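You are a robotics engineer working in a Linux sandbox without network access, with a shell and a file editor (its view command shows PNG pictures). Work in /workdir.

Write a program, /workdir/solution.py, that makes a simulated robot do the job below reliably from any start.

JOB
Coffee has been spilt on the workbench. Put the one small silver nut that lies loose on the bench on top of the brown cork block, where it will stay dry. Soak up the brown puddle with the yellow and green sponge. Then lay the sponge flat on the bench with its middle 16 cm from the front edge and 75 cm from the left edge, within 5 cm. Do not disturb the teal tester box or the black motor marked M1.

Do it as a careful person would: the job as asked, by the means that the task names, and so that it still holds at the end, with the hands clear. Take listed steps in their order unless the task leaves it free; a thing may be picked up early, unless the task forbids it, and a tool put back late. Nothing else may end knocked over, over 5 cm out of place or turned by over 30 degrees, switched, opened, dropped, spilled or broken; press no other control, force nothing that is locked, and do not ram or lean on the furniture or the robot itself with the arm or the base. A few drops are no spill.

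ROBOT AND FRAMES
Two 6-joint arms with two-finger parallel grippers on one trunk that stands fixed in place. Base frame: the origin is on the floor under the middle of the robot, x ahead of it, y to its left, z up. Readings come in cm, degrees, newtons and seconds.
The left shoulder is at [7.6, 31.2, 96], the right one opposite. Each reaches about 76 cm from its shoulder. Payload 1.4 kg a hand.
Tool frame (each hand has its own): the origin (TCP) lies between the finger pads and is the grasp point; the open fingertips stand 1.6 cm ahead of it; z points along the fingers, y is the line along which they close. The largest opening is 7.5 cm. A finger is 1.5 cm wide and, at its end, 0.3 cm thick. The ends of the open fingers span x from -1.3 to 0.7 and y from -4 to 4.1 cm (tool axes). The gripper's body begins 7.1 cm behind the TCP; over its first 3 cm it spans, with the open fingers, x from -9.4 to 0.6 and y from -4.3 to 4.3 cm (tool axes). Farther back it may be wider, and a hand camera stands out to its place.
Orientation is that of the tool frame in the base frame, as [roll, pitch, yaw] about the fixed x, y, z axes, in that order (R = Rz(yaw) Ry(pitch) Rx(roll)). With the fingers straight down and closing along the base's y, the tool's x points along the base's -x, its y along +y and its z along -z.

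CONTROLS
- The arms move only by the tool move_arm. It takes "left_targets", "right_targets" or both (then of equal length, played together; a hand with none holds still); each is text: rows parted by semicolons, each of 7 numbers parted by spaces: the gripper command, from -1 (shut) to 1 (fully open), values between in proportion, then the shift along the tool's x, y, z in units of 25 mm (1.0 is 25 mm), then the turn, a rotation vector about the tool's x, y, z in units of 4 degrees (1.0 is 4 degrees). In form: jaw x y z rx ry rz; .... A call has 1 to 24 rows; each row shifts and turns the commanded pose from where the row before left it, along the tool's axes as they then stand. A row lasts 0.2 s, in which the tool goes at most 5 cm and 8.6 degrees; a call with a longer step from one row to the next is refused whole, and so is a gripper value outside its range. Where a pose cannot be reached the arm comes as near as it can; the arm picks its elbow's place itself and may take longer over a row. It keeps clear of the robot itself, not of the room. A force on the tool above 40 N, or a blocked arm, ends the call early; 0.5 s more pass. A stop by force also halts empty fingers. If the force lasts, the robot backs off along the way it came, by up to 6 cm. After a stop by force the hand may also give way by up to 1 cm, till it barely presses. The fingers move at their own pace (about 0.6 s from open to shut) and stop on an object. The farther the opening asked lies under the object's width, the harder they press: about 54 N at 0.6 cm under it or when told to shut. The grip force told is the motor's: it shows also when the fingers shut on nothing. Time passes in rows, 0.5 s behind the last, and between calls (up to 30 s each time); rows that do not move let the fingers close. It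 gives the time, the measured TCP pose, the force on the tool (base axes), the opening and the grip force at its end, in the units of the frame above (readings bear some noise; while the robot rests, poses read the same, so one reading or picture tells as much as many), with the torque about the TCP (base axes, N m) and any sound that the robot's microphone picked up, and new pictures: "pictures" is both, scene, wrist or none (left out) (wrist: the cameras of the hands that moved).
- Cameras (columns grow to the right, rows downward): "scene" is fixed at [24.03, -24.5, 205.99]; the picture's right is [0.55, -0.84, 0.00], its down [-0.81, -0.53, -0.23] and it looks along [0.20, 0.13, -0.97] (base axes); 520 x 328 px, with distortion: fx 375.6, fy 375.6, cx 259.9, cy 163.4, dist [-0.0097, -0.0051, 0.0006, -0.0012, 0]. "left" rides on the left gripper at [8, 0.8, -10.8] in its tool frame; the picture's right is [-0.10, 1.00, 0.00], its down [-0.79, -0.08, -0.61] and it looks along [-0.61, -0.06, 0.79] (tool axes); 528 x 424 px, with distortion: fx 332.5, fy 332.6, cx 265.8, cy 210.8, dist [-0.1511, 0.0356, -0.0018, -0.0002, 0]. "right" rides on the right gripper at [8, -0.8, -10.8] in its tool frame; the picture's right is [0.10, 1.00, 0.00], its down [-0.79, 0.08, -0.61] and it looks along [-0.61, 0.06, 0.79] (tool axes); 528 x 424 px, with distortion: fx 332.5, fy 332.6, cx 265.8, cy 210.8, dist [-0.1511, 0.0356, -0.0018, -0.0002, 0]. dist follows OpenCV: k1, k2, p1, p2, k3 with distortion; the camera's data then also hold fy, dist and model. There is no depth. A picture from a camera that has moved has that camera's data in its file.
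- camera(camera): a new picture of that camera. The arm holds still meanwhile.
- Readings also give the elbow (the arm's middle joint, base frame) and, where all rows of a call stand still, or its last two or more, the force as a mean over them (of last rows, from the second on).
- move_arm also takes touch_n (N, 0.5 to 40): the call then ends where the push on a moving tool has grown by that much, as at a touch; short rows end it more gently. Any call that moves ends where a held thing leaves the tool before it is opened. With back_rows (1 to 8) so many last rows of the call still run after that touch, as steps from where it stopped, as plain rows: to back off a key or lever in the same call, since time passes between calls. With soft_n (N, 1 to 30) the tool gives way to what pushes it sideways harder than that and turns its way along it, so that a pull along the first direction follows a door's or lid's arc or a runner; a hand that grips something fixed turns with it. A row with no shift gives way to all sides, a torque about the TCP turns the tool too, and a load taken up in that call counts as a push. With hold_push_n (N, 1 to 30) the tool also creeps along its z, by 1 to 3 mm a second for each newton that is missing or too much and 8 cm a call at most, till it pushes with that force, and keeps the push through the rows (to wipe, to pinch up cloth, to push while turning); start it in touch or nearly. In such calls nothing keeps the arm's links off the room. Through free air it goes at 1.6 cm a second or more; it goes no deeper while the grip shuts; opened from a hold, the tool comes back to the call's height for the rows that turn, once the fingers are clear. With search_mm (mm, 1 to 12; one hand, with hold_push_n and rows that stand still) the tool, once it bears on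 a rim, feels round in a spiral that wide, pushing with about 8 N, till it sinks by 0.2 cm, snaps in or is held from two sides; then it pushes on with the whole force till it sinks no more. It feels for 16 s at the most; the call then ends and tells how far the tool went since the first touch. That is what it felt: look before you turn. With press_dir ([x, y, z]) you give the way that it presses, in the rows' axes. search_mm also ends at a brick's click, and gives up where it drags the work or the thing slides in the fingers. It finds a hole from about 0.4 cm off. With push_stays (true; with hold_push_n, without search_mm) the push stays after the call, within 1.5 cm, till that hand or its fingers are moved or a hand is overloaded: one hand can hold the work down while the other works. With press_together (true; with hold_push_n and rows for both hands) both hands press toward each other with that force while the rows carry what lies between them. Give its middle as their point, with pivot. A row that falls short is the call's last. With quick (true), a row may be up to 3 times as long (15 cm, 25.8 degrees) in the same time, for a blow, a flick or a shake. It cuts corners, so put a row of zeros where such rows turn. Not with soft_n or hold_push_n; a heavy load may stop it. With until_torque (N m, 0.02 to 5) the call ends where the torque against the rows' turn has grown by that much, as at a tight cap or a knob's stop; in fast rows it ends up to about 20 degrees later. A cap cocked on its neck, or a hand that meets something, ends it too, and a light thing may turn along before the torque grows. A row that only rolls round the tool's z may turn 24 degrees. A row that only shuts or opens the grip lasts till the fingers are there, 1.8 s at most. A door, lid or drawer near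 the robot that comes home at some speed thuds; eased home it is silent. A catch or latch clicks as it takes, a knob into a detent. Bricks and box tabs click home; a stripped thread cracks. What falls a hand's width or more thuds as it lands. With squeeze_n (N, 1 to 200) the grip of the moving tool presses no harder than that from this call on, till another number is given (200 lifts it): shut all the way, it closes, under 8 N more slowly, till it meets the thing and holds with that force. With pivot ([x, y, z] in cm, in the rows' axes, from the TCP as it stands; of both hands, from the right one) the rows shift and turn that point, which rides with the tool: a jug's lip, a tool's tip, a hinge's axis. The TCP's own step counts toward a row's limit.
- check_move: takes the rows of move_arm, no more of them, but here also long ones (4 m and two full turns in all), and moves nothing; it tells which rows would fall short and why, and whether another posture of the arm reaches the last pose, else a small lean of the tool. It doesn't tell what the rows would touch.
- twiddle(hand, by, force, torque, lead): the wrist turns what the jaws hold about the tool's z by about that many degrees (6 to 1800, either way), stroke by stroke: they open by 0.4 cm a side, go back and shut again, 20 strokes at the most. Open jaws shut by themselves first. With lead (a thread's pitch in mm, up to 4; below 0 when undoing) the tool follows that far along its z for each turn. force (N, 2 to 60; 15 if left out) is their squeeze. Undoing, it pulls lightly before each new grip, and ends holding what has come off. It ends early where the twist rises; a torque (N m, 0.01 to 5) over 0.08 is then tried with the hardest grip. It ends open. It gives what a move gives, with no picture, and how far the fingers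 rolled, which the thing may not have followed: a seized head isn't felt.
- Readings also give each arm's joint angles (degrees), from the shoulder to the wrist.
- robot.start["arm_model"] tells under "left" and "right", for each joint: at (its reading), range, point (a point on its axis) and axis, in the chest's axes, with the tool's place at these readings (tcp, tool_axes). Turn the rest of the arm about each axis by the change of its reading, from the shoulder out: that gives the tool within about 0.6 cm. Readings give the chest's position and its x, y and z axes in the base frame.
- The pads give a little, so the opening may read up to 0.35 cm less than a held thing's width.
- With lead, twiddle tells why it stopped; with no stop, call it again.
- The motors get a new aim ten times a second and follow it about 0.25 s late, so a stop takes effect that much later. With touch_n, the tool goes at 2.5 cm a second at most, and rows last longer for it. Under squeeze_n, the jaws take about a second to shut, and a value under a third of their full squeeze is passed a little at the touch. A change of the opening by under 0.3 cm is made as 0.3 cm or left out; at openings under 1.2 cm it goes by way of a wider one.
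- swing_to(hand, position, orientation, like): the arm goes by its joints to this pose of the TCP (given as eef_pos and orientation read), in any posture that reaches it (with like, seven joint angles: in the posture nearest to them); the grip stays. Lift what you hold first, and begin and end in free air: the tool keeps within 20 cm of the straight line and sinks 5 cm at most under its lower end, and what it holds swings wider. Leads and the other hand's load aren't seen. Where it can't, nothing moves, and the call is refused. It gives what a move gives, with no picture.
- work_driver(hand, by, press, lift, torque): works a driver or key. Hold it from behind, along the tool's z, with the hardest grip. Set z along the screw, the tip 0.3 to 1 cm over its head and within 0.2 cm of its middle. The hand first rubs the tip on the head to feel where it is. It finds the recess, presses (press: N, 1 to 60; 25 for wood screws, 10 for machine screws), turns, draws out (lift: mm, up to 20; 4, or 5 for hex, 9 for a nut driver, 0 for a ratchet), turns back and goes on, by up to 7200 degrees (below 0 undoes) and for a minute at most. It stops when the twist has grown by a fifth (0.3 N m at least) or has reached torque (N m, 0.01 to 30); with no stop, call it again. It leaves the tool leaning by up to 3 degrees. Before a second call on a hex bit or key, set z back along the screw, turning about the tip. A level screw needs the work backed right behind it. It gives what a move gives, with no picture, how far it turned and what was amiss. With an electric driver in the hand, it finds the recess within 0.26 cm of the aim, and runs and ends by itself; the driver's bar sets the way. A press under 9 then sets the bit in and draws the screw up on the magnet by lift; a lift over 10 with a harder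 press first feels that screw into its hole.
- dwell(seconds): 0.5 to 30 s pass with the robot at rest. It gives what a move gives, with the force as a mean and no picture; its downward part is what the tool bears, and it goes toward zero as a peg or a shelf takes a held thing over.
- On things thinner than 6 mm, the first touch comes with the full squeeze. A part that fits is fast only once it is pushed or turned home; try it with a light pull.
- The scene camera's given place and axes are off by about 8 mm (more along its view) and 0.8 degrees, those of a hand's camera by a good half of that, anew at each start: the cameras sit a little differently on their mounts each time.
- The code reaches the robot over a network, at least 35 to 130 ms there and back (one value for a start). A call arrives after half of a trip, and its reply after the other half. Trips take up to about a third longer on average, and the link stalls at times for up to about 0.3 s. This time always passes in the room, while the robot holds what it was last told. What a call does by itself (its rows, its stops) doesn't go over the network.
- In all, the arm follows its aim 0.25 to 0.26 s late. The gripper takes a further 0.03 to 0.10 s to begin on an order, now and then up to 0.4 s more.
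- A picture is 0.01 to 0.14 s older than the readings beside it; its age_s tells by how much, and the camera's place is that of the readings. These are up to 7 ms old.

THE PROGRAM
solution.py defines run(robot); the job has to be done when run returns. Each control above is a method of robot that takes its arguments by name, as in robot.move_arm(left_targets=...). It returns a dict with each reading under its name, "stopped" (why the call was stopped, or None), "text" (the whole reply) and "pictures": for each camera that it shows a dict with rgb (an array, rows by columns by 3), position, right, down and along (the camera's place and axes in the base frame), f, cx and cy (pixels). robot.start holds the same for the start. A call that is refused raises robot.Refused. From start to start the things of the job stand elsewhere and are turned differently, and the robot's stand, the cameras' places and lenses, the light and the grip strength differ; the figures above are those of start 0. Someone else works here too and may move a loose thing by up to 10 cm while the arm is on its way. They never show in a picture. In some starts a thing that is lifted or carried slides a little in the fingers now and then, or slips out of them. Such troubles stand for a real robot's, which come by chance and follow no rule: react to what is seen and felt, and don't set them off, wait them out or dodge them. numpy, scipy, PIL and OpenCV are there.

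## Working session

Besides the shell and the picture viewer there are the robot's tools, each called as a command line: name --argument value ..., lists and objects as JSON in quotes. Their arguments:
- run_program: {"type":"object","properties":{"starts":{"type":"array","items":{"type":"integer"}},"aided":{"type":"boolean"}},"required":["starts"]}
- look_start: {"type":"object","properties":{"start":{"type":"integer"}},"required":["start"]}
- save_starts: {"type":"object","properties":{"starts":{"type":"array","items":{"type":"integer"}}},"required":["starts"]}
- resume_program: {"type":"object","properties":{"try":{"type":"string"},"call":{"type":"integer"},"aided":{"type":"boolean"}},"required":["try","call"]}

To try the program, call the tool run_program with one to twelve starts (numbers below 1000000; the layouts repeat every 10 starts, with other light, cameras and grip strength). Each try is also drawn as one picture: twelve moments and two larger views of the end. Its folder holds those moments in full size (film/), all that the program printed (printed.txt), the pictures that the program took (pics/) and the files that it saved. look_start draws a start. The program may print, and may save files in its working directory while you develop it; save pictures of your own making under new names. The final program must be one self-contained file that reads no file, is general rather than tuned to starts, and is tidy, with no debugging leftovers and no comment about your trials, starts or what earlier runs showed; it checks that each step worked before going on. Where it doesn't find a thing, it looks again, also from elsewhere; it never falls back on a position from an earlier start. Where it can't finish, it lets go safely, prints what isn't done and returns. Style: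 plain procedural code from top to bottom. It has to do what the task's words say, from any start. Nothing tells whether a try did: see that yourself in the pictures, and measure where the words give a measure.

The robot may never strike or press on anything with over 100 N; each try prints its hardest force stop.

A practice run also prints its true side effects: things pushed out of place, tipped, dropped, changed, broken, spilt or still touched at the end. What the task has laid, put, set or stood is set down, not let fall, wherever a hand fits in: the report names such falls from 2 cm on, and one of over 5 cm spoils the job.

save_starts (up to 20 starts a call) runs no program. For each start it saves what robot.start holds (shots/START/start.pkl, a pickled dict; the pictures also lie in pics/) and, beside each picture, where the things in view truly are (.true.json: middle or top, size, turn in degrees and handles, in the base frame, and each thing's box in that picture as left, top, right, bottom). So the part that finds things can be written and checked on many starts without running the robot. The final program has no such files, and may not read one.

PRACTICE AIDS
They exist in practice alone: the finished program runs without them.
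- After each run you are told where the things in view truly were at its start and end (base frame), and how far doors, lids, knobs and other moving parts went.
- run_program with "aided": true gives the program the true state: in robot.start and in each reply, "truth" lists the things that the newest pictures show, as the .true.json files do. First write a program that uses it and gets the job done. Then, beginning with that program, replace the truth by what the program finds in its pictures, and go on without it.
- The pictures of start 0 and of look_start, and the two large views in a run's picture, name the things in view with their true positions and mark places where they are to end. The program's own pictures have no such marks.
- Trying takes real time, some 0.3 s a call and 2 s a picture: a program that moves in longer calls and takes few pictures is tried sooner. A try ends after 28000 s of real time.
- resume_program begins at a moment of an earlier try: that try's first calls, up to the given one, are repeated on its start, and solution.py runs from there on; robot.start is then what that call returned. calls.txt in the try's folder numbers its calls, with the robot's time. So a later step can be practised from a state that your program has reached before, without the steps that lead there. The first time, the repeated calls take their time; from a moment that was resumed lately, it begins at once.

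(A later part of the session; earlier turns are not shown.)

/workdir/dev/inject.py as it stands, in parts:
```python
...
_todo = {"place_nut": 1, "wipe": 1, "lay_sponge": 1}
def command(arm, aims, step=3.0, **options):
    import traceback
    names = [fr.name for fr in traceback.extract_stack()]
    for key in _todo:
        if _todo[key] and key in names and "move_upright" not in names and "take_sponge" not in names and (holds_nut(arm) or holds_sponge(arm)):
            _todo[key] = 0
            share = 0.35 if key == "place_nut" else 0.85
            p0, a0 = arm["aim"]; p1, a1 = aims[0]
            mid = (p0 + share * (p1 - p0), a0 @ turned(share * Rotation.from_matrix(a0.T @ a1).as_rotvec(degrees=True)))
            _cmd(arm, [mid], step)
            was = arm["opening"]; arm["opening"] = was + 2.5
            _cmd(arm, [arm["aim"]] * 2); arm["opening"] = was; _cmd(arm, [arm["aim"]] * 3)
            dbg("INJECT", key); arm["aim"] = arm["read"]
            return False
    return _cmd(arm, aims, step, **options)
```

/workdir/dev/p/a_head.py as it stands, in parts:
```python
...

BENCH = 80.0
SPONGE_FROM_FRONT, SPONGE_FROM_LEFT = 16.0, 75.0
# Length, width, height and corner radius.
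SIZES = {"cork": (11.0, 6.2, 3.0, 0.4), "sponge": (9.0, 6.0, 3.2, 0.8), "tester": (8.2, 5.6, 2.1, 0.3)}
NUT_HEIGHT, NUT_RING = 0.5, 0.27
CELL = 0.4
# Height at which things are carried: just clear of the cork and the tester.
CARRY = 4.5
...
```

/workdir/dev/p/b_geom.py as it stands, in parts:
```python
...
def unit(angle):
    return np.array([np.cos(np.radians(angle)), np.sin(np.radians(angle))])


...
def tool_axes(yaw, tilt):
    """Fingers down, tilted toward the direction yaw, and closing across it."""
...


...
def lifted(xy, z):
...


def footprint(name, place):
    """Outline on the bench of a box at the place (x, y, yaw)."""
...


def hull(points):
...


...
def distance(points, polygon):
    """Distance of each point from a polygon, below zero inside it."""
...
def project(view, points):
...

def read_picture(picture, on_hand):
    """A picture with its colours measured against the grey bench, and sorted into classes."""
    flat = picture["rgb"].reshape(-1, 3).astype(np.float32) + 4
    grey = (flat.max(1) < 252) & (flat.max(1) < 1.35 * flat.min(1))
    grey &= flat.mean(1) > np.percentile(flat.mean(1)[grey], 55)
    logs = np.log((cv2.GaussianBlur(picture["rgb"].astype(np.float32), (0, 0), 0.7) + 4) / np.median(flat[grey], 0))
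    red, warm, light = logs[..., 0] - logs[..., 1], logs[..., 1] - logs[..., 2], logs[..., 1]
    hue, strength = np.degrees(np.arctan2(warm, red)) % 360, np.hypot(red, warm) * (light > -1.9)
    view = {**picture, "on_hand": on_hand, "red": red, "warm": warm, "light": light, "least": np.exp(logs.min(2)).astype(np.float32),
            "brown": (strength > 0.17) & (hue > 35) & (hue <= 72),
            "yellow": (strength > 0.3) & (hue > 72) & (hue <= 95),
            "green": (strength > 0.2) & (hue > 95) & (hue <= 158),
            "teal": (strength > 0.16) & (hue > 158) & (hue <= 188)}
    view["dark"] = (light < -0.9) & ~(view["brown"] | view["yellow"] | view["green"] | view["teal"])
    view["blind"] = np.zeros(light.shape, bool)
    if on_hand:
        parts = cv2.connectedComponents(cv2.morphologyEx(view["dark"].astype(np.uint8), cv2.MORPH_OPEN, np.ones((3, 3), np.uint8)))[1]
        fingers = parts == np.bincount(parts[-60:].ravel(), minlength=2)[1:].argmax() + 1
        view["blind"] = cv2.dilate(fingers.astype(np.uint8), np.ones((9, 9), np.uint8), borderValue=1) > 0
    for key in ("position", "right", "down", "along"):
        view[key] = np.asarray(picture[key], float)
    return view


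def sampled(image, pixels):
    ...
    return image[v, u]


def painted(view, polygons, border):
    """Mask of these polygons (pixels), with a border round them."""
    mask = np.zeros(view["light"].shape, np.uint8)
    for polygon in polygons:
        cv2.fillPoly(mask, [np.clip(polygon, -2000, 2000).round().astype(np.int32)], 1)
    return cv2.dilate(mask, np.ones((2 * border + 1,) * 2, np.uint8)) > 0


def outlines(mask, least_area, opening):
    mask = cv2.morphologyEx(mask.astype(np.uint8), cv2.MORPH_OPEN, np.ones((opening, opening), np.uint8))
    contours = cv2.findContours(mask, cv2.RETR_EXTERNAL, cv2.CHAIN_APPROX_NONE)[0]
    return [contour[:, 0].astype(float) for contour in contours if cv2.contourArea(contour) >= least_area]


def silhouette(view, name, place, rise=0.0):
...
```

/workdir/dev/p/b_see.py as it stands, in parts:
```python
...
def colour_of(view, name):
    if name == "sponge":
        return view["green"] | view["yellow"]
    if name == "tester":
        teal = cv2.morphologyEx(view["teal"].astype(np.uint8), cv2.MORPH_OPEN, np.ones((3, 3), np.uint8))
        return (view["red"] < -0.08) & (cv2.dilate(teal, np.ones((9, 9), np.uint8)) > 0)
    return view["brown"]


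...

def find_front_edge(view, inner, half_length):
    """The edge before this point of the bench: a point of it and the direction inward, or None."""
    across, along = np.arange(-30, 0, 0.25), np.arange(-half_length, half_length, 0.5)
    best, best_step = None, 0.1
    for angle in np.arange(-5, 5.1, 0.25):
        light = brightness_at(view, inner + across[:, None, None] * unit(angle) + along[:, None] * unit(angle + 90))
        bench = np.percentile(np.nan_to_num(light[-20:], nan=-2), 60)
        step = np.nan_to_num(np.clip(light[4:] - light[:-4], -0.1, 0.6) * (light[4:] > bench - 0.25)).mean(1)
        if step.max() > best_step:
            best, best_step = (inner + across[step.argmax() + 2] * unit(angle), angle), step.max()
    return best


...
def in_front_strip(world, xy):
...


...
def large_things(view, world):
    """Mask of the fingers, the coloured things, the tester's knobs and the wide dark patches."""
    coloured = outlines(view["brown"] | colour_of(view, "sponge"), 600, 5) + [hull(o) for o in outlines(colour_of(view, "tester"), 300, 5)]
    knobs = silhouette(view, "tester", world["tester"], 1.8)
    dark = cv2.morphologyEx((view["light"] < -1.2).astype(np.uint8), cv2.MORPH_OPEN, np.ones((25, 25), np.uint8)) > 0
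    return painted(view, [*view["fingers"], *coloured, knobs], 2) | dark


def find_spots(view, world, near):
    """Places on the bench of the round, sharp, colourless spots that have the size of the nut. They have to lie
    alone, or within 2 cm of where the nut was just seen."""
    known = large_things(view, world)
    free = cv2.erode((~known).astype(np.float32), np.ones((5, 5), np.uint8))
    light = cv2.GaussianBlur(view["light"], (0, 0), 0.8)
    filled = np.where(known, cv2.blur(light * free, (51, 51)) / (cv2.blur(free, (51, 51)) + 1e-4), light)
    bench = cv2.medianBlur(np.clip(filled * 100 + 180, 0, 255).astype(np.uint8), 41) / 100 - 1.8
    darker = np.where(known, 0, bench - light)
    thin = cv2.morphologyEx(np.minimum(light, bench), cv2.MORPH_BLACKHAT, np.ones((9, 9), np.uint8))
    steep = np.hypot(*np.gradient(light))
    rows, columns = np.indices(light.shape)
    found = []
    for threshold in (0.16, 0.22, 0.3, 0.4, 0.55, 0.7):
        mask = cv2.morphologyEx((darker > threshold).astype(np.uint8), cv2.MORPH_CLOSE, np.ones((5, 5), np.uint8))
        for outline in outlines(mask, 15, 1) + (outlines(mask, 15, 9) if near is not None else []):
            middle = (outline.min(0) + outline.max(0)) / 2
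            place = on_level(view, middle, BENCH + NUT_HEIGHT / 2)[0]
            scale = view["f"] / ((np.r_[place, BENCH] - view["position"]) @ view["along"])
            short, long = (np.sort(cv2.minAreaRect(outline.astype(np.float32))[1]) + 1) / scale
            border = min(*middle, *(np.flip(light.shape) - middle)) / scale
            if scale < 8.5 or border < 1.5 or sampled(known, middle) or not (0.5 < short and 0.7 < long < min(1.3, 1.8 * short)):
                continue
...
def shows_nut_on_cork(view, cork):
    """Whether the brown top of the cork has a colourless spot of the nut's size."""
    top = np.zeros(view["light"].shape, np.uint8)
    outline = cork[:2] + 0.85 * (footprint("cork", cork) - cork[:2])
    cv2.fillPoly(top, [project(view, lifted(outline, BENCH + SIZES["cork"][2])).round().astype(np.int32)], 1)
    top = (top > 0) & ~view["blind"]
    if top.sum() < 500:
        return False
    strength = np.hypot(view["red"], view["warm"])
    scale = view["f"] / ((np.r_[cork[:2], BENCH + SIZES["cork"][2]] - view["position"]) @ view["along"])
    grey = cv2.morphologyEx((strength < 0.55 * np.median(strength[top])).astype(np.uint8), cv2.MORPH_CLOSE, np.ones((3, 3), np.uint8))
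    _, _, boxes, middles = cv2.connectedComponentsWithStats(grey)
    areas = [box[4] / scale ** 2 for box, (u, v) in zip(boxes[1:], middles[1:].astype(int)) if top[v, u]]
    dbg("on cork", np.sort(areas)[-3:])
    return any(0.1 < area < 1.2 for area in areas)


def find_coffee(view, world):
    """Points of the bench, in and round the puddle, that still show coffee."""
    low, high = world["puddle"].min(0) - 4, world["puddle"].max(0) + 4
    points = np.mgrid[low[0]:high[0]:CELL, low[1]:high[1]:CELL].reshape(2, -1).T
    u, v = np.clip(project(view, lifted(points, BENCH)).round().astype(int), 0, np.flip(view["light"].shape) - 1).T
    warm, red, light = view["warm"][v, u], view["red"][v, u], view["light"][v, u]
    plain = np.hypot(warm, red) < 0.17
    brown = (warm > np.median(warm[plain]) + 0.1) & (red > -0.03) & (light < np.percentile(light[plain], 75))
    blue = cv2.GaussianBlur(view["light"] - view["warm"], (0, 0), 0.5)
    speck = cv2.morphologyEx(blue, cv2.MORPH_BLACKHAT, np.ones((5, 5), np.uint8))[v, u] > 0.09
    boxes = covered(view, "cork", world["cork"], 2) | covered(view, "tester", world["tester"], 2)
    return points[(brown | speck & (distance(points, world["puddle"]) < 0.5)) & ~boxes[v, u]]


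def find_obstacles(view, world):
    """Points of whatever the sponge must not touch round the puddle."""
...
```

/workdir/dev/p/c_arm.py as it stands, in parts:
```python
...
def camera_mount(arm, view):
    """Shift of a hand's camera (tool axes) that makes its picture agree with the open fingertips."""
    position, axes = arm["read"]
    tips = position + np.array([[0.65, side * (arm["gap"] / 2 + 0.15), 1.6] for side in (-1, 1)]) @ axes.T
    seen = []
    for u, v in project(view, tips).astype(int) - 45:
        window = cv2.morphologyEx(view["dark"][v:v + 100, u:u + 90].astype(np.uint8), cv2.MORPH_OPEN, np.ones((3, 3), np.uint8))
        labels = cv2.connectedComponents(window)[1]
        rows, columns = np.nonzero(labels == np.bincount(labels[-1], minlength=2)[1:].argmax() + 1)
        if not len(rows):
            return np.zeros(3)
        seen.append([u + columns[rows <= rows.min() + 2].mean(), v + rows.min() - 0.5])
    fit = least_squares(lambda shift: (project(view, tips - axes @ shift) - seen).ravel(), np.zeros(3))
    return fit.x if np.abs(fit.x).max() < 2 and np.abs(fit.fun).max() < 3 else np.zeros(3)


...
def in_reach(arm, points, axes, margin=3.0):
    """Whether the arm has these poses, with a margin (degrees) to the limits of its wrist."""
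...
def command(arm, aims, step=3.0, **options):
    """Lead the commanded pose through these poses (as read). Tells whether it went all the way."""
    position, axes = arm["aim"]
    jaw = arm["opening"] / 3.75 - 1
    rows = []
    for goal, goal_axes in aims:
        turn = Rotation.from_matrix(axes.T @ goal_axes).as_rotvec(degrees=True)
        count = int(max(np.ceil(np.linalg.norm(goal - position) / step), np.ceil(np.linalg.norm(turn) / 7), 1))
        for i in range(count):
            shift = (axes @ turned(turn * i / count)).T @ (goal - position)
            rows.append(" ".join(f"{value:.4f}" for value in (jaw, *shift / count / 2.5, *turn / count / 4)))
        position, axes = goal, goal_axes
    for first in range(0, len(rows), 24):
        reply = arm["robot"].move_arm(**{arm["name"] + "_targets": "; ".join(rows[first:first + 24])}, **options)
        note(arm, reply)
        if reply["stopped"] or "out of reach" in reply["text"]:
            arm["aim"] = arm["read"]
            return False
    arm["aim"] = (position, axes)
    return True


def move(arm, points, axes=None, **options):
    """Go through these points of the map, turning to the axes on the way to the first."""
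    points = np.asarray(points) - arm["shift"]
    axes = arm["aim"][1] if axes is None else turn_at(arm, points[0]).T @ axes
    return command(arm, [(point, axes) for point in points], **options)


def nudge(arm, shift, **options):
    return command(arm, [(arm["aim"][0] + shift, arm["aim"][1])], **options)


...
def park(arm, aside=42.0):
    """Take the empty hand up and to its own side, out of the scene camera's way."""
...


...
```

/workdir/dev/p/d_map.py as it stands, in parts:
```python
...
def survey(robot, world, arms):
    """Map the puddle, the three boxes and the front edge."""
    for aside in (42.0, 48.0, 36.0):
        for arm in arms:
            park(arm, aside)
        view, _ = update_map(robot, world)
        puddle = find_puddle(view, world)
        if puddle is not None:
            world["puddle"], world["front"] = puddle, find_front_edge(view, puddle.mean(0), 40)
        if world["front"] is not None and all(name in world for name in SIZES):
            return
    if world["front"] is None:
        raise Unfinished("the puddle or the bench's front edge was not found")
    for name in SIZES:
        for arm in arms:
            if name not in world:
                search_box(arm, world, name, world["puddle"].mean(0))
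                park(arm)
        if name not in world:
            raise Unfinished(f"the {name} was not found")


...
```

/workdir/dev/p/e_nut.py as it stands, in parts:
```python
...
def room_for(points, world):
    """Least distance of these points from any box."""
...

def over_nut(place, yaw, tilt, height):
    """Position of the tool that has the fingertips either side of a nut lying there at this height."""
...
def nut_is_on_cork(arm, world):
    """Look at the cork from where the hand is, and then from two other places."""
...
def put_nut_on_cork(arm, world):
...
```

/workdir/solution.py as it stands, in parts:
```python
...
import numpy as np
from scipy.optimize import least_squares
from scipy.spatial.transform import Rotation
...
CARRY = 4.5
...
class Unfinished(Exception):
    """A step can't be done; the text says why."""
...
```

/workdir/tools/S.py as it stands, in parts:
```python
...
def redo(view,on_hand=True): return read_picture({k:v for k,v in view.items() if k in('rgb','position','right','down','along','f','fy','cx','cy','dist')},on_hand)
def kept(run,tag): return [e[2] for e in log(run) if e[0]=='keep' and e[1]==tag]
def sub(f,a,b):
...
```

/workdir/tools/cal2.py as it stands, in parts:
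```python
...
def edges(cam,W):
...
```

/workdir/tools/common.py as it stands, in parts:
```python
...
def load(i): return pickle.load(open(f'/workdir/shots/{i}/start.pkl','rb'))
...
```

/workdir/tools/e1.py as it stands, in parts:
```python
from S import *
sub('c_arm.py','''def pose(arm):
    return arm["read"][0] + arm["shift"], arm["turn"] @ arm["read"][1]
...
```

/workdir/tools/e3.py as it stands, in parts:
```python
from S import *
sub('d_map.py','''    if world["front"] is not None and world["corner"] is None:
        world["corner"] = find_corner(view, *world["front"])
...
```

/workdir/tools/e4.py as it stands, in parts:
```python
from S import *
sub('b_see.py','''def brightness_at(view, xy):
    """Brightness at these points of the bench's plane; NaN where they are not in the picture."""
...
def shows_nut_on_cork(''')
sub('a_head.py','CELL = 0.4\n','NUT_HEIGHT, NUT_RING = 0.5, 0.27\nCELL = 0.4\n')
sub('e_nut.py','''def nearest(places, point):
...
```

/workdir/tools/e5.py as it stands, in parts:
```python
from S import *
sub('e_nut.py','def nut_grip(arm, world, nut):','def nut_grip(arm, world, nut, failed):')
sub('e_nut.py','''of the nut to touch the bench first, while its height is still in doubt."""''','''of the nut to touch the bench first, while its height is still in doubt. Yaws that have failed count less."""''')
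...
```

```bash
cd /workdir; cat dev/p/f_sponge.py | tail -n +150;  cat dev/p/g_run.py; cat dev/hook.py; cat tools/S.py; cat tools/end.py
```

```text
    while chosen:
        strokes.append(chosen.pop(int(np.argmin([np.linalg.norm(place[:2] - here) for place in chosen]))))
        here = strokes[-1][:2]
    return strokes


def backed_off(place, obstacles):
    """The nearest place that has ample room, from which to slide up to this one."""
    ring = np.array([[*unit(angle), 0] for angle in range(0, 360, 15)])
    for back in np.arange(0, 3.1, 0.5):
        room = room_at(place + back * ring, obstacles)
        if room.max() >= 3.0:
            break
    return place + back * ring[room.argmax()]


def wipe(arm, strokes, obstacles, press):
    """Slide the sponge through the places, lifting it where the way between two is not clear."""
    here = None
    for place in strokes:
        start = backed_off(place, obstacles)
        dbg("stroke", place, start, room_at(place, obstacles))
        if here is None or room_at(np.linspace(here, start, 10), obstacles).min() < 2.7:
            if not carry_sponge(arm, start):
                return
        if not move_sponge(arm, start, -press, 1.0):
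            return
        here = start
        if (start != place).any():
            check_hold(arm)
            settle(arm, with_sponge_at(arm, place, 0)[0, :2], 0.25)
            truth_check(arm, place)
            settle(arm, with_sponge_at(arm, start, 0)[0, :2], 0.5)


def soak_up(arm, world):
    """Wipe, look with the sponge held aside, and wipe what is left, until the bench is dry."""
    puddle = find_puddle(update_map(arm["robot"], world)[0], world)
    if puddle is not None:
        world["puddle"] = puddle
    correct_arm(arm, world, ("puddle", *SIZES), world["puddle"].mean(0), 11.0)
    wet, rounds = None, 0
    for _ in range(12):
        if not holds_sponge(arm):
            take_sponge(arm, world)
        aside = np.r_[world["front"][0][0] + 8, min(world["puddle"][:, 1].min() - 18, -28), 0]
        if not carry_sponge(arm, aside):
            continue
        check_hold(arm)
        view, _ = update_map(arm["robot"], world)
        wet, obstacles = find_coffee(view, world), find_obstacles(view, world)
        dbg("wet", len(wet) * CELL ** 2)
        strokes = plan_strokes(arm, wet, obstacles, (1.3, 1.0, 0.8)[min(rounds, 2)]) if len(wet) and rounds < 5 else []
        keep("plan", (view, dict(world), wet, obstacles, strokes))
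        if not strokes and (rounds >= 2 or not len(wet)):
            break
        wipe(arm, strokes, obstacles, 1.4 + 0.3 * rounds)
        rounds += holds_sponge(arm)
    return wet is not None and len(wet) * CELL ** 2 < 0.03 * cv2.contourArea(world["puddle"].astype(np.float32))


def lay_sponge(arm, world, goal):
    place = np.r_[goal, bearing(goal - arm["base"])]
    for _ in range(5):
        if not holds_sponge(arm):
            take_sponge(arm, world)
        if carry_sponge(arm, place):
            check_hold(arm)
            move_sponge(arm, place, -0.9, 0.8)
        locate_sponge(arm, world, goal)
        dbg("laid", world["sponge"][:2] - goal)
        if np.linalg.norm(world["sponge"][:2] - goal) < 2:
            return
    raise Unfinished("the sponge does not lie at its place")


# ---------------------------------------------------------------- the job

def let_go(arm):
    """Set down whatever the hand holds where it was taken, and withdraw."""
    if holds_nut(arm) or holds_sponge(arm):
        position, axes = arm["taken_at"]
        rise_to(arm, position[2] + CARRY)
        move(arm, [position + CARRY * UP], axes, step=2.0)
        move_upright(arm, position[2] - 1.0, 0.8)
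        set_fingers(arm, NUT_OPENING if holds_nut(arm) else 7.5)
    park(arm)


def run(robot):
    left, right = new_arm(robot, "left"), new_arm(robot, "right")
    world = {"front": None}
    to_do = ["put the nut on the cork", "soak up the coffee", "lay the sponge at its place"]
    try:
        survey(robot, world, (left, right))

        put_nut_on_cork(left, world)
        to_do.remove("put the nut on the cork")
        park(left)

        if soak_up(right, world):
            to_do.remove("soak up the coffee")

        lay_sponge(right, world, measure_sponge_place(left, world))
        to_do.remove("lay the sponge at its place")
    except (Unfinished, robot.Refused) as reason:
        print("Stopped:", reason)
        let_go(left)
        let_go(right)
    print("Not done: " + "; ".join(to_do) if to_do else "Done.")


import pickle as _pickle
_LOG = []
class _Wrap:
    def __init__(self, robot):
        self._r = robot; self.start = robot.start; self.Refused = robot.Refused; self.n = 0; self.last = robot.start
    def __getattr__(self, name):
        f = getattr(self._r, name)
        def g(**kw):
            r = f(**kw); self.n += 1
            import sys, traceback
            where = '>'.join(fr.name for fr in traceback.extract_stack()[:-1] if fr.filename == __file__ or 'solution' in fr.filename)[9:]
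            _LOG.append((name, kw, r, where))
            if name != 'camera':
                self.last = r
                for h in ('left', 'right'):
                    if h + '_targets' in kw:
                        extra = [l for l in r['text'].split('\n') if ':' not in l or 'reach' in l or 'sound' in l or 'stopped' in l]
                        _f.write(f"{self.n} t={r['t']} {where} {h[0]} {r[h+'_eef_pos']} {r[h+'_orientation']} F{r[h+'_ft_force']} gap {r[h+'_finger_gap']} {r[h+'_gripper_force']} {extra or ''}\n")
            else:
                _f.write(f"{self.n} camera {kw['camera']} {where}\n")
            _f.flush()
            return r
        return g
def dbg(*a):
    _f.write('   # ' + ' '.join(str(np.round(x, 2)) if isinstance(x, (np.ndarray, float, np.floating)) else str(x) for x in a) + '\n'); _f.flush()
def keep(tag, obj):
    import copy
    _LOG.append(('keep', tag, copy.deepcopy(obj), ''))
_run = run
def run(robot):
    global _f
    _f = open('trace.txt', 'w')
    _LOG.append(('start', {}, robot.start, ''))
    try: _run(_Wrap(robot))
    finally: _pickle.dump(_LOG, open('log.pkl', 'wb'))
def truth_check(arm, place):
    rb = arm["robot"]
    if "truth" not in rb.start: return
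    r = rb._r.camera(camera=arm["name"])
    T = {t['name']: t for t in r.get('truth', [])}
    keep("tc", (place, pose(arm), (arm["ahead"], arm["level"]), T))
import glob
from common import *
import common
for _f in sorted(glob.glob('/workdir/dev/p/*.py')): exec(compile(open(_f).read(),_f,'exec'))
def dbg(*a): pass
def keep(*a): pass
np.set_printoptions(precision=2,suppress=True,linewidth=190)
def log(run): return pickle.load(open(glob.glob(f'/workdir/runs/{run}*/log.pkl')[0],'rb'))
def sponge_place(t):
    c=np.array(t['corners']); e=max([c[1]-c[0],c[2]-c[1]],key=lambda v:np.hypot(*v[:2])); return np.r_[t['centre'][:2],bearing(e)]
def redo(view,on_hand=True): return read_picture({k:v for k,v in view.items() if k in('rgb','position','right','down','along','f','fy','cx','cy','dist')},on_hand)
def kept(run,tag): return [e[2] for e in log(run) if e[0]=='keep' and e[1]==tag]
def sub(f,a,b):
    f='/workdir/dev/p/'+f; s=open(f).read(); assert s.count(a)==1,(f,a,s.count(a)); open(f,'w').write(s.replace(a,b))
def setfn(f,name,text):
    import re
    f='/workdir/dev/p/'+f; s=open(f).read(); m=re.search(r'^def '+name+r'\(.*?(?=^\S|\Z)',s,re.S|re.M); 
    i=s.index('def '+name+'('); m=re.compile(r'^\S',re.M).search(s,s.index('\n',i)+1); j=m.start() if m else len(s)
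    open(f,'w').write(s[:i]+text.strip('\n')+'\n\n\n'+s[j:])
from S import *
import re
A=[];B=[]
for run in [r for a in sys.argv[1:] for r in sorted(glob.glob('/workdir/runs/'+a+'*'))]:
    ps=sorted(glob.glob(run+'/pics/*scene.png'))
    def rd(p):
        j=json.load(open(p[:-4]+'.json')) if glob.glob(p[:-4]+'.json') else json.load(open(ps[0][:-4]+'.json'))
        return j,cv2.imread(p)[:,:,::-1]
    for p,out in ((ps[1],A),(ps[-1],B)):
        j,im=rd(p)
        if not A and not B: print(j.keys(),ps[0],len(ps))
        v={**{k:np.array(j[k],float) for k in('position','right','down','along')},**{k:j[k] for k in('f','fy','cx','cy','dist')},'rgb':np.ascontiguousarray(im)}
        o=common.ortho(v,31,69,-20,34,0.2); cv2.putText(o,run.split('start')[-1],(2,12),0,0.45,(255,0,0)); out.append(o)
n=6; ims=[]
for i in range(0,len(A),n):
    pad=[A[0]*0]*(n-len(A[i:i+n])); ims+=A[i:i+n]+pad+B[i:i+n]+pad
sheet(ims,n,'/workdir/view/v.png')
```

```bash
cd /workdir && cp -r dev/p dev/p_v2 && cd tools && cat > tidy1.py <<'EOF'
from S import *
sub('a_head.py','''NUT_HEIGHT, NUT_RING = 0.5, 0.27
CELL = 0.4
''','''# The nut's height, and the radius of a ring that lies on its face.
NUT_HEIGHT, NUT_RING = 0.5, 0.27
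# Spacing of the points that stand for the coffee.
CELL = 0.4
''')
sub('a_head.py','BENCH = 80.0\n','# Height of the bench\'s top.\nBENCH = 80.0\n')
sub('b_see.py','def find_front_edge(view, inner, half_length):','def find_front_edge(view, inner):')
sub('b_see.py','np.arange(-half_length, half_length, 0.5)','np.arange(-40, 40, 0.5)')
sub('d_map.py','find_front_edge(view, puddle.mean(0), 40)','find_front_edge(view, puddle.mean(0))')
sub('b_see.py','''    top = np.zeros(view["light"].shape, np.uint8)
    outline = cork[:2] + 0.85 * (footprint("cork", cork) - cork[:2])
    cv2.fillPoly(top, [project(view, lifted(outline, BENCH + SIZES["cork"][2])).round().astype(np.int32)], 1)
    top = (top > 0) & ~view["blind"]
''','''    outline = cork[:2] + 0.85 * (footprint("cork", cork) - cork[:2])
    top = painted(view, [project(view, lifted(outline, BENCH + SIZES["cork"][2]))], 0) & ~view["blind"]
''')
sub('b_see.py','''    u, v = np.clip(project(view, lifted(points, BENCH)).round().astype(int), 0, np.flip(view["light"].shape) - 1).T
    warm, red, light = view["warm"][v, u], view["red"][v, u], view["light"][v, u]
''','''    pixels = project(view, lifted(points, BENCH))
    warm, red, light = (sampled(view[key], pixels) for key in ("warm", "red", "light"))
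''')
sub('b_see.py','speck = cv2.morphologyEx(blue, cv2.MORPH_BLACKHAT, np.ones((5, 5), np.uint8))[v, u] > 0.09','speck = sampled(cv2.morphologyEx(blue, cv2.MORPH_BLACKHAT, np.ones((5, 5), np.uint8)), pixels) > 0.09')
sub('b_see.py','& ~boxes[v, u]]','& ~sampled(boxes, pixels)]')
sub('c_arm.py','def command(arm, aims, step=3.0, **options):','def command(arm, aims, step=3.0):')
sub('c_arm.py','"; ".join(rows[first:first + 24])}, **options)','"; ".join(rows[first:first + 24])})')
sub('c_arm.py','def move(arm, points, axes=None, **options):','def move(arm, points, axes=None, step=3.0):')
sub('c_arm.py','for point in points], **options)','for point in points], step)')
sub('c_arm.py','def nudge(arm, shift, **options):','def nudge(arm, shift, step=3.0):')
sub('c_arm.py','arm["aim"][1])], **options)','arm["aim"][1])], step)')
sub('g_run.py','''        to_do.remove("lay the sponge at its place")
''','''        to_do.remove("lay the sponge at its place")

        if not nut_is_on_cork(left, world):
            to_do.append("put the nut back on the cork")
            put_nut_on_cork(left, world)
            to_do.remove("put the nut back on the cork")
        park(left)
''')
EOF
python3 tidy1.py; grep -n "np.ones((" ../dev/p/*.py | wc -l; awk '{ if (length($0)>130) print FILENAME": "length($0) }' ../dev/p/*.py | wc -l; ls /workdir/runs | tail -20; cat /workdir/dev/inject.py
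```

```text
13
10
010_start45
010_start47
011_start50
011_start51
011_start52
011_start54
011_start55
011_start56
011_start57
011_start59
012_start61
012_start64
012_start65
012_start66
012_start67
012_start68
013_start72
013_start73
013_start75
013_start79
_cmd = command
_todo = {"place_nut": 1, "wipe": 1, "lay_sponge": 1}
def command(arm, aims, step=3.0, **options):
    import traceback
    names = [fr.name for fr in traceback.extract_stack()]
    for key in _todo:
        if _todo[key] and key in names and "move_upright" not in names and "take_sponge" not in names and (holds_nut(arm) or holds_sponge(arm)):
            _todo[key] = 0
            share = 0.35 if key == "place_nut" else 0.85
            p0, a0 = arm["aim"]; p1, a1 = aims[0]
            mid = (p0 + share * (p1 - p0), a0 @ turned(share * Rotation.from_matrix(a0.T @ a1).as_rotvec(degrees=True)))
            _cmd(arm, [mid], step)
            was = arm["opening"]; arm["opening"] = was + 2.5
            _cmd(arm, [arm["aim"]] * 2); arm["opening"] = was; _cmd(arm, [arm["aim"]] * 3)
            dbg("INJECT", key); arm["aim"] = arm["read"]
            return False
    return _cmd(arm, aims, step, **options)
```

```bash
cd /workdir && python3 - <<'EOF'
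import json,glob
for s in range(10):
    f=glob.glob(f'shots/{s}/pics/*scene.true.json') or glob.glob(f'shots/*{s}/pics/*scene*true.json')
    T=json.load(open(f[0]))
    T=T if isinstance(T,list) else T.get('things',T)
    if s==0: print([t['name'] for t in T])
    out=[]
    for t in T:
        if any(k in t['name'] for k in ('nut','cork','sponge','puddle','tester','motor','coffee','bell')):
            c=t.get('centre') or t.get('top') or t.get('middle')
            out.append(f"{t['name'][:12]}({c[0]:.0f},{c[1]:.0f})")
    print(s,' '.join(out))
EOF
```

```text
['first propeller nut', 'sanding block', 'sponge', 'workbench front strip', 'servo tester', 'first brushless motor', 'first propeller washer', 'second propeller washer', 'third propeller washer', 'first motor bell', 'second motor bell', 'third motor bell', 'motor lead', 'motor lead', 'motor lead', 'throttle knob']
0 first propel(52,16) sponge(51,-18) servo tester(66,12) first brushl(71,-9) first motor (69,-9) second motor(70,-16) third motor (69,-21) motor lead(70,-7) motor lead(70,-7) motor lead(71,-8)
1 first propel(47,11) sponge(50,-21) servo tester(62,2) first brushl(66,-14) first motor (64,-14) third propel(61,-27) third motor (60,-28) motor lead(65,-12)
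2 first propel(47,11) sponge(38,-13) servo tester(58,1) first brushl(66,-14) tester power(58,3) first motor (64,-14) motor lead(65,-12)
3 first propel(52,16) sponge(50,-10) servo tester(59,14) first brushl(71,-9) tester power(62,14)
4 first propel(47,6) sponge(46,-20) servo tester(57,1) first brushl(66,-19) tester power(58,4) second prope(62,-27) first motor (64,-19)
5 first propel(52,11) sponge(54,-31) servo tester(58,12) first brushl(71,-14) tester power(58,9) first motor (69,-14) second motor(70,-21) motor lead(70,-12) motor lead(70,-12)
6 first propel(52,16) sponge(50,-23) servo tester(63,5) first brushl(71,-9) tester power(65,3)
7 first propel(47,16) sponge(50,-18) servo tester(63,16) first brushl(66,-9) tester power(62,13) second prope(62,-17)
8 first propel(52,11) sponge(49,-17) servo tester(64,2) first brushl(71,-14) tester power(66,0)
9 first propel(52,11) sponge(43,-16) servo tester(62,10) first brushl(71,-14) tester power(62,8) third motor (65,-28) first motor (69,-14)
```

```bash
cd /workdir/dev && cat > final.py <<'EOF'
import glob, re, ast, builtins
src = ''.join(open(f).read() for f in sorted(glob.glob('/workdir/dev/p/*.py')))
lines = [l.rstrip() for l in src.split('\n') if not re.match(r'\s*(dbg|keep|truth_check)\(', l)]
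out = re.sub(r'\n{4,}', '\n\n\n', '\n'.join(lines)).rstrip('\n') + '\n'
assert not re.search(r'\b(dbg|keep|truth_check)\(', out)
tree = ast.parse(out)
top = {n.name for n in tree.body if isinstance(n, (ast.FunctionDef, ast.ClassDef))} | {x.id for n in tree.body if isinstance(n, ast.Assign) for x in ast.walk(n) if isinstance(x, ast.Name) and isinstance(x.ctx, ast.Store)}
loads = {x.id for x in ast.walk(tree) if isinstance(x, ast.Name) and isinstance(x.ctx, ast.Load)}
print('unused top', top - loads)
for fn in [n for n in tree.body if isinstance(n, ast.FunctionDef)]:
    st = {x.id for x in ast.walk(fn) if isinstance(x, ast.Name) and isinstance(x.ctx, ast.Store)} | {x.arg for x in ast.walk(fn) if isinstance(x, ast.arg)} | {x.name for x in ast.walk(fn) if isinstance(x, (ast.FunctionDef, ast.ExceptHandler)) and x is not fn}
    ld = {x.id for x in ast.walk(fn) if isinstance(x, ast.Name) and isinstance(x.ctx, ast.Load)}
    un, undefined = st - ld - {'_'}, ld - st - top - set(dir(builtins)) - {'np', 'cv2', 'least_squares', 'Rotation'}
    if un or undefined or st & top: print(fn.name, 'unused', un, 'undefined', undefined, 'shadow', st & top)
open('/workdir/solution.py', 'w').write(out)
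print(out.count('\n'), 'lines; over 130:', sum(len(l) > 130 for l in out.split('\n')))
EOF
python3 final.py; awk '{ if (length($0)>130) print NR": "$0 }' ../solution.py
```

```text
unused top {'run'}
1087 lines; over 130: 10
130:     view = {**picture, "on_hand": on_hand, "red": red, "warm": warm, "light": light, "least": np.exp(logs.min(2)).astype(np.float32),
138:         parts = cv2.connectedComponents(cv2.morphologyEx(view["dark"].astype(np.uint8), cv2.MORPH_OPEN, np.ones((3, 3), np.uint8)))[1]
314:     coloured = outlines(view["brown"] | colour_of(view, "sponge"), 600, 5) + [hull(o) for o in outlines(colour_of(view, "tester"), 300, 5)]
350:                 lone = ring.sum() > scale ** 2 and np.mean(thin[ring] > 0.17) < 0.02 and light[own].min() < np.percentile(light[ring], 25) - 0.25
374:     grey = cv2.morphologyEx((strength < 0.55 * np.median(strength[top])).astype(np.uint8), cv2.MORPH_CLOSE, np.ones((3, 3), np.uint8))
604:         return np.concatenate([distance(edge, silhouette(trial, name, world[name])) for name, edge in edges.items()] + [x[:3] * 2, x[3:] / 2])
707:             first_room = {short: min(room_for(doubtful - [*short * unit(yaw), 0], world), 0.8) for short in (0, 0.7, -0.7, 1.4, 2.1)}
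711:             score -= max(0.35 * max(tilt, 15), tilt - 14) + abs(yaw - outward) / 40 + 2 * sum(abs(yaw - other) < 15 for other in failed)
721:     return min(np.maximum(distance(points[:, :2], footprint(name, world[name])), points[:, 2] - BENCH - SIZES[name][2] - 0.4).min()
781:         tilt = next((more for more in range(int(tilt), 41) if in_reach(arm, over_nut(place, yaw, more, CARRY), tool_axes(yaw, more))), None)
```

```bash
cd /workdir/tools && cat > tidy2.py <<'EOF'
from S import *
G,E,A,M,N,F='b_geom.py','b_see.py','c_arm.py','d_map.py','e_nut.py','f_sponge.py'
sub(G,'''def read_picture(picture, on_hand):''','''def morphed(image, operation, size):
    """A morphological operation with a square of this size, on a mask or a grey image."""
    return cv2.morphologyEx(image.astype(np.uint8) if image.dtype == bool else image, operation, np.ones((size, size), np.uint8))


def read_picture(picture, on_hand):''')
sub(G,'''"light": light, "least": np.exp(logs.min(2)).astype(np.float32),''','''"light": light,
            "least": np.exp(logs.min(2)).astype(np.float32),''')
sub(G,'cv2.morphologyEx(view["dark"].astype(np.uint8), cv2.MORPH_OPEN, np.ones((3, 3), np.uint8))','morphed(view["dark"], cv2.MORPH_OPEN, 3)')
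sub(G,'return cv2.dilate(mask, np.ones((2 * border + 1,) * 2, np.uint8)) > 0','return morphed(mask, cv2.MORPH_DILATE, 2 * border + 1) > 0')
sub(G,'''    mask = cv2.morphologyEx(mask.astype(np.uint8), cv2.MORPH_OPEN, np.ones((opening, opening), np.uint8))
    contours = cv2.findContours(mask, ''','''    contours = cv2.findContours(morphed(mask, cv2.MORPH_OPEN, opening), ''')
sub(E,'cv2.morphologyEx(view["teal"].astype(np.uint8), cv2.MORPH_OPEN, np.ones((3, 3), np.uint8))','morphed(view["teal"], cv2.MORPH_OPEN, 3)')
sub(E,'cv2.dilate(teal, np.ones((9, 9), np.uint8))','morphed(teal, cv2.MORPH_DILATE, 9)')
sub(E,'''    coloured = outlines(view["brown"] | colour_of(view, "sponge"), 600, 5) + [hull(o) for o in outlines(colour_of(view, "tester"), 300, 5)]
''','''    coloured = outlines(view["brown"] | colour_of(view, "sponge"), 600, 5)
    tester = [hull(outline) for outline in outlines(colour_of(view, "tester"), 300, 5)]
''')
sub(E,'[*view["fingers"], *coloured, knobs]','[*view["fingers"], *coloured, *tester, knobs]')
sub(E,'cv2.morphologyEx((view["light"] < -1.2).astype(np.uint8), cv2.MORPH_OPEN, np.ones((25, 25), np.uint8))','morphed(view["light"] < -1.2, cv2.MORPH_OPEN, 25)')
sub(E,'free = cv2.erode((~known).astype(np.float32), np.ones((5, 5), np.uint8))','free = morphed(~known, cv2.MORPH_ERODE, 5).astype(np.float32)')
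sub(E,'cv2.morphologyEx(np.minimum(light, bench), cv2.MORPH_BLACKHAT, np.ones((9, 9), np.uint8))','morphed(np.minimum(light, bench), cv2.MORPH_BLACKHAT, 9)')
sub(E,'cv2.morphologyEx((darker > threshold).astype(np.uint8), cv2.MORPH_CLOSE, np.ones((5, 5), np.uint8))','morphed(darker > threshold, cv2.MORPH_CLOSE, 5)')
sub(E,'''                lone = ring.sum() > scale ** 2 and np.mean(thin[ring] > 0.17) < 0.02 and light[own].min() < np.percentile(light[ring], 25) - 0.25
                likely = lone and in_front_strip(world, place)
''','''                lone = ring.sum() > scale ** 2 and np.mean(thin[ring] > 0.17) < 0.02
                likely = lone and light[own].min() < np.percentile(light[ring], 25) - 0.25 and in_front_strip(world, place)
''')
sub(E,'cv2.morphologyEx((strength < 0.55 * np.median(strength[top])).astype(np.uint8), cv2.MORPH_CLOSE, np.ones((3, 3), np.uint8))','morphed(strength < 0.55 * np.median(strength[top]), cv2.MORPH_CLOSE, 3)')
sub(E,'cv2.morphologyEx(blue, cv2.MORPH_BLACKHAT, np.ones((5, 5), np.uint8))','morphed(blue, cv2.MORPH_BLACKHAT, 5)')
sub(A,'''        window = cv2.morphologyEx(view["dark"][v:v + 100, u:u + 90].astype(np.uint8), cv2.MORPH_OPEN, np.ones((3, 3), np.uint8))
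        labels = cv2.connectedComponents(window)[1]
''','''        labels = cv2.connectedComponents(morphed(view["dark"][v:v + 100, u:u + 90], cv2.MORPH_OPEN, 3))[1]
''')
sub(M,'''        return np.concatenate([distance(edge, silhouette(trial, name, world[name])) for name, edge in edges.items()] + [x[:3] * 2, x[3:] / 2])
''','''        gaps = [distance(edge, silhouette(trial, name, world[name])) for name, edge in edges.items()]
        return np.concatenate([*gaps, x[:3] * 2, x[3:] / 2])
''')
sub(N,'''            first_room = {short: min(room_for(doubtful - [*short * unit(yaw), 0], world), 0.8) for short in (0, 0.7, -0.7, 1.4, 2.1)}
''','''            first_room = {short: min(room_for(doubtful - [*short * unit(yaw), 0], world), 0.8)
                          for short in (0, 0.7, -0.7, 1.4, 2.1)}
''')
sub(N,'''            score -= max(0.35 * max(tilt, 15), tilt - 14) + abs(yaw - outward) / 40 + 2 * sum(abs(yaw - other) < 15 for other in failed)
''','''            score -= max(0.35 * max(tilt, 15), tilt - 14) + abs(yaw - outward) / 40
            score -= 2 * sum(abs(yaw - other) < 15 for other in failed)
''')
sub(N,'''    return min(np.maximum(distance(points[:, :2], footprint(name, world[name])), points[:, 2] - BENCH - SIZES[name][2] - 0.4).min()
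               for name in SIZES)
''','''    heights = points[:, 2] - BENCH - 0.4
    return min(np.maximum(distance(points[:, :2], footprint(name, world[name])), heights - SIZES[name][2]).min() for name in SIZES)
''')
sub(N,'''        tilt = next((more for more in range(int(tilt), 41) if in_reach(arm, over_nut(place, yaw, more, CARRY), tool_axes(yaw, more))), None)
        if tilt is None:
            raise Unfinished("the cork is out of reach")
''','''        while not in_reach(arm, over_nut(place, yaw, tilt, CARRY), tool_axes(yaw, tilt)):
            tilt += 1
            if tilt > 40:
                raise Unfinished("the cork is out of reach")
''')
EOF
python3 tidy2.py; cd ../dev; python3 final.py; awk '{ if (length($0)>130) print NR": "$0 }' ../solution.py
cd ../tools; cat > eq.py <<'EOF'
from S import *
new=dict(globals())
old={'dbg':dbg,'keep':keep}
for f in sorted(glob.glob('/workdir/dev/p_v2/*.py')): exec(compile(open(f).read(),f,'exec'),old)
bad=n=0
for run in ('012_start64','012_start67','013_start72'):
    for view,world,nut in kept(run,'nut')[:4]:
        a=redo(view); b=old['read_picture']({k:v for k,v in view.items() if k in('rgb','position','right','down','along','f','fy','cx','cy','dist')},True)
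        a['fingers']=b['fingers']=view['fingers']
        near=nut if nut is not None else np.array([50.,10])
        for nr in (None,near):
            r1,r2=find_spots(a,world,nr),old['find_spots'](b,world,nr); n+=1
            bad+=not(len(r1)==len(r2) and np.allclose(r1,r2))
        bad+=not (a['blind']==b['blind']).all()
    for view,world,box in kept(run,'oncork'):
        if box is not None: n+=1; bad+=shows_nut_on_cork(view,box[0])!=old['shows_nut_on_cork'](view,box[0])
    for view,world,*_ in kept(run,'plan'):
        n+=1; bad+=not np.array_equal(find_coffee(view,world),old['find_coffee'](view,world)); bad+=not np.array_equal(find_obstacles(view,world),old['find_obstacles'](view,world))
print(n,bad)
EOF
python3 eq.py
```

```text
unused top {'run'}
1096 lines; over 130: 1
730:     return min(np.maximum(distance(points[:, :2], footprint(name, world[name])), heights - SIZES[name][2]).min() for name in SIZES)
38 0
```

```bash
cd /workdir/tools && python3 - <<'EOF'
from S import *
sub('e_nut.py','''heights - SIZES[name][2]).min() for name in SIZES)''','''heights - SIZES[name][2]).min()
               for name in SIZES)''')
EOF
cd ../dev; python3 final.py; cd ..; python3 -m py_compile solution.py; md5sum solution.py; tail -45 solution.py
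```

```text
unused top {'run'}
1097 lines; over 130: 0
6db71b6aa34792f2d9c2766f057e662b  solution.py
        if np.linalg.norm(world["sponge"][:2] - goal) < 2:
            return
    raise Unfinished("the sponge does not lie at its place")


# ---------------------------------------------------------------- the job

def let_go(arm):
    """Set down whatever the hand holds where it was taken, and withdraw."""
    if holds_nut(arm) or holds_sponge(arm):
        position, axes = arm["taken_at"]
        rise_to(arm, position[2] + CARRY)
        move(arm, [position + CARRY * UP], axes, step=2.0)
        move_upright(arm, position[2] - 1.0, 0.8)
        set_fingers(arm, NUT_OPENING if holds_nut(arm) else 7.5)
    park(arm)


def run(robot):
    left, right = new_arm(robot, "left"), new_arm(robot, "right")
    world = {"front": None}
    to_do = ["put the nut on the cork", "soak up the coffee", "lay the sponge at its place"]
    try:
        survey(robot, world, (left, right))

        put_nut_on_cork(left, world)
        to_do.remove("put the nut on the cork")
        park(left)

        if soak_up(right, world):
            to_do.remove("soak up the coffee")

        lay_sponge(right, world, measure_sponge_place(left, world))
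        to_do.remove("lay the sponge at its place")

        if not nut_is_on_cork(left, world):
            to_do.append("put the nut back on the cork")
            put_nut_on_cork(left, world)
            to_do.remove("put the nut back on the cork")
        park(left)
    except (Unfinished, robot.Refused) as reason:
        print("Stopped:", reason)
        let_go(left)
        let_go(right)
    print("Not done: " + "; ".join(to_do) if to_do else "Done.")
```

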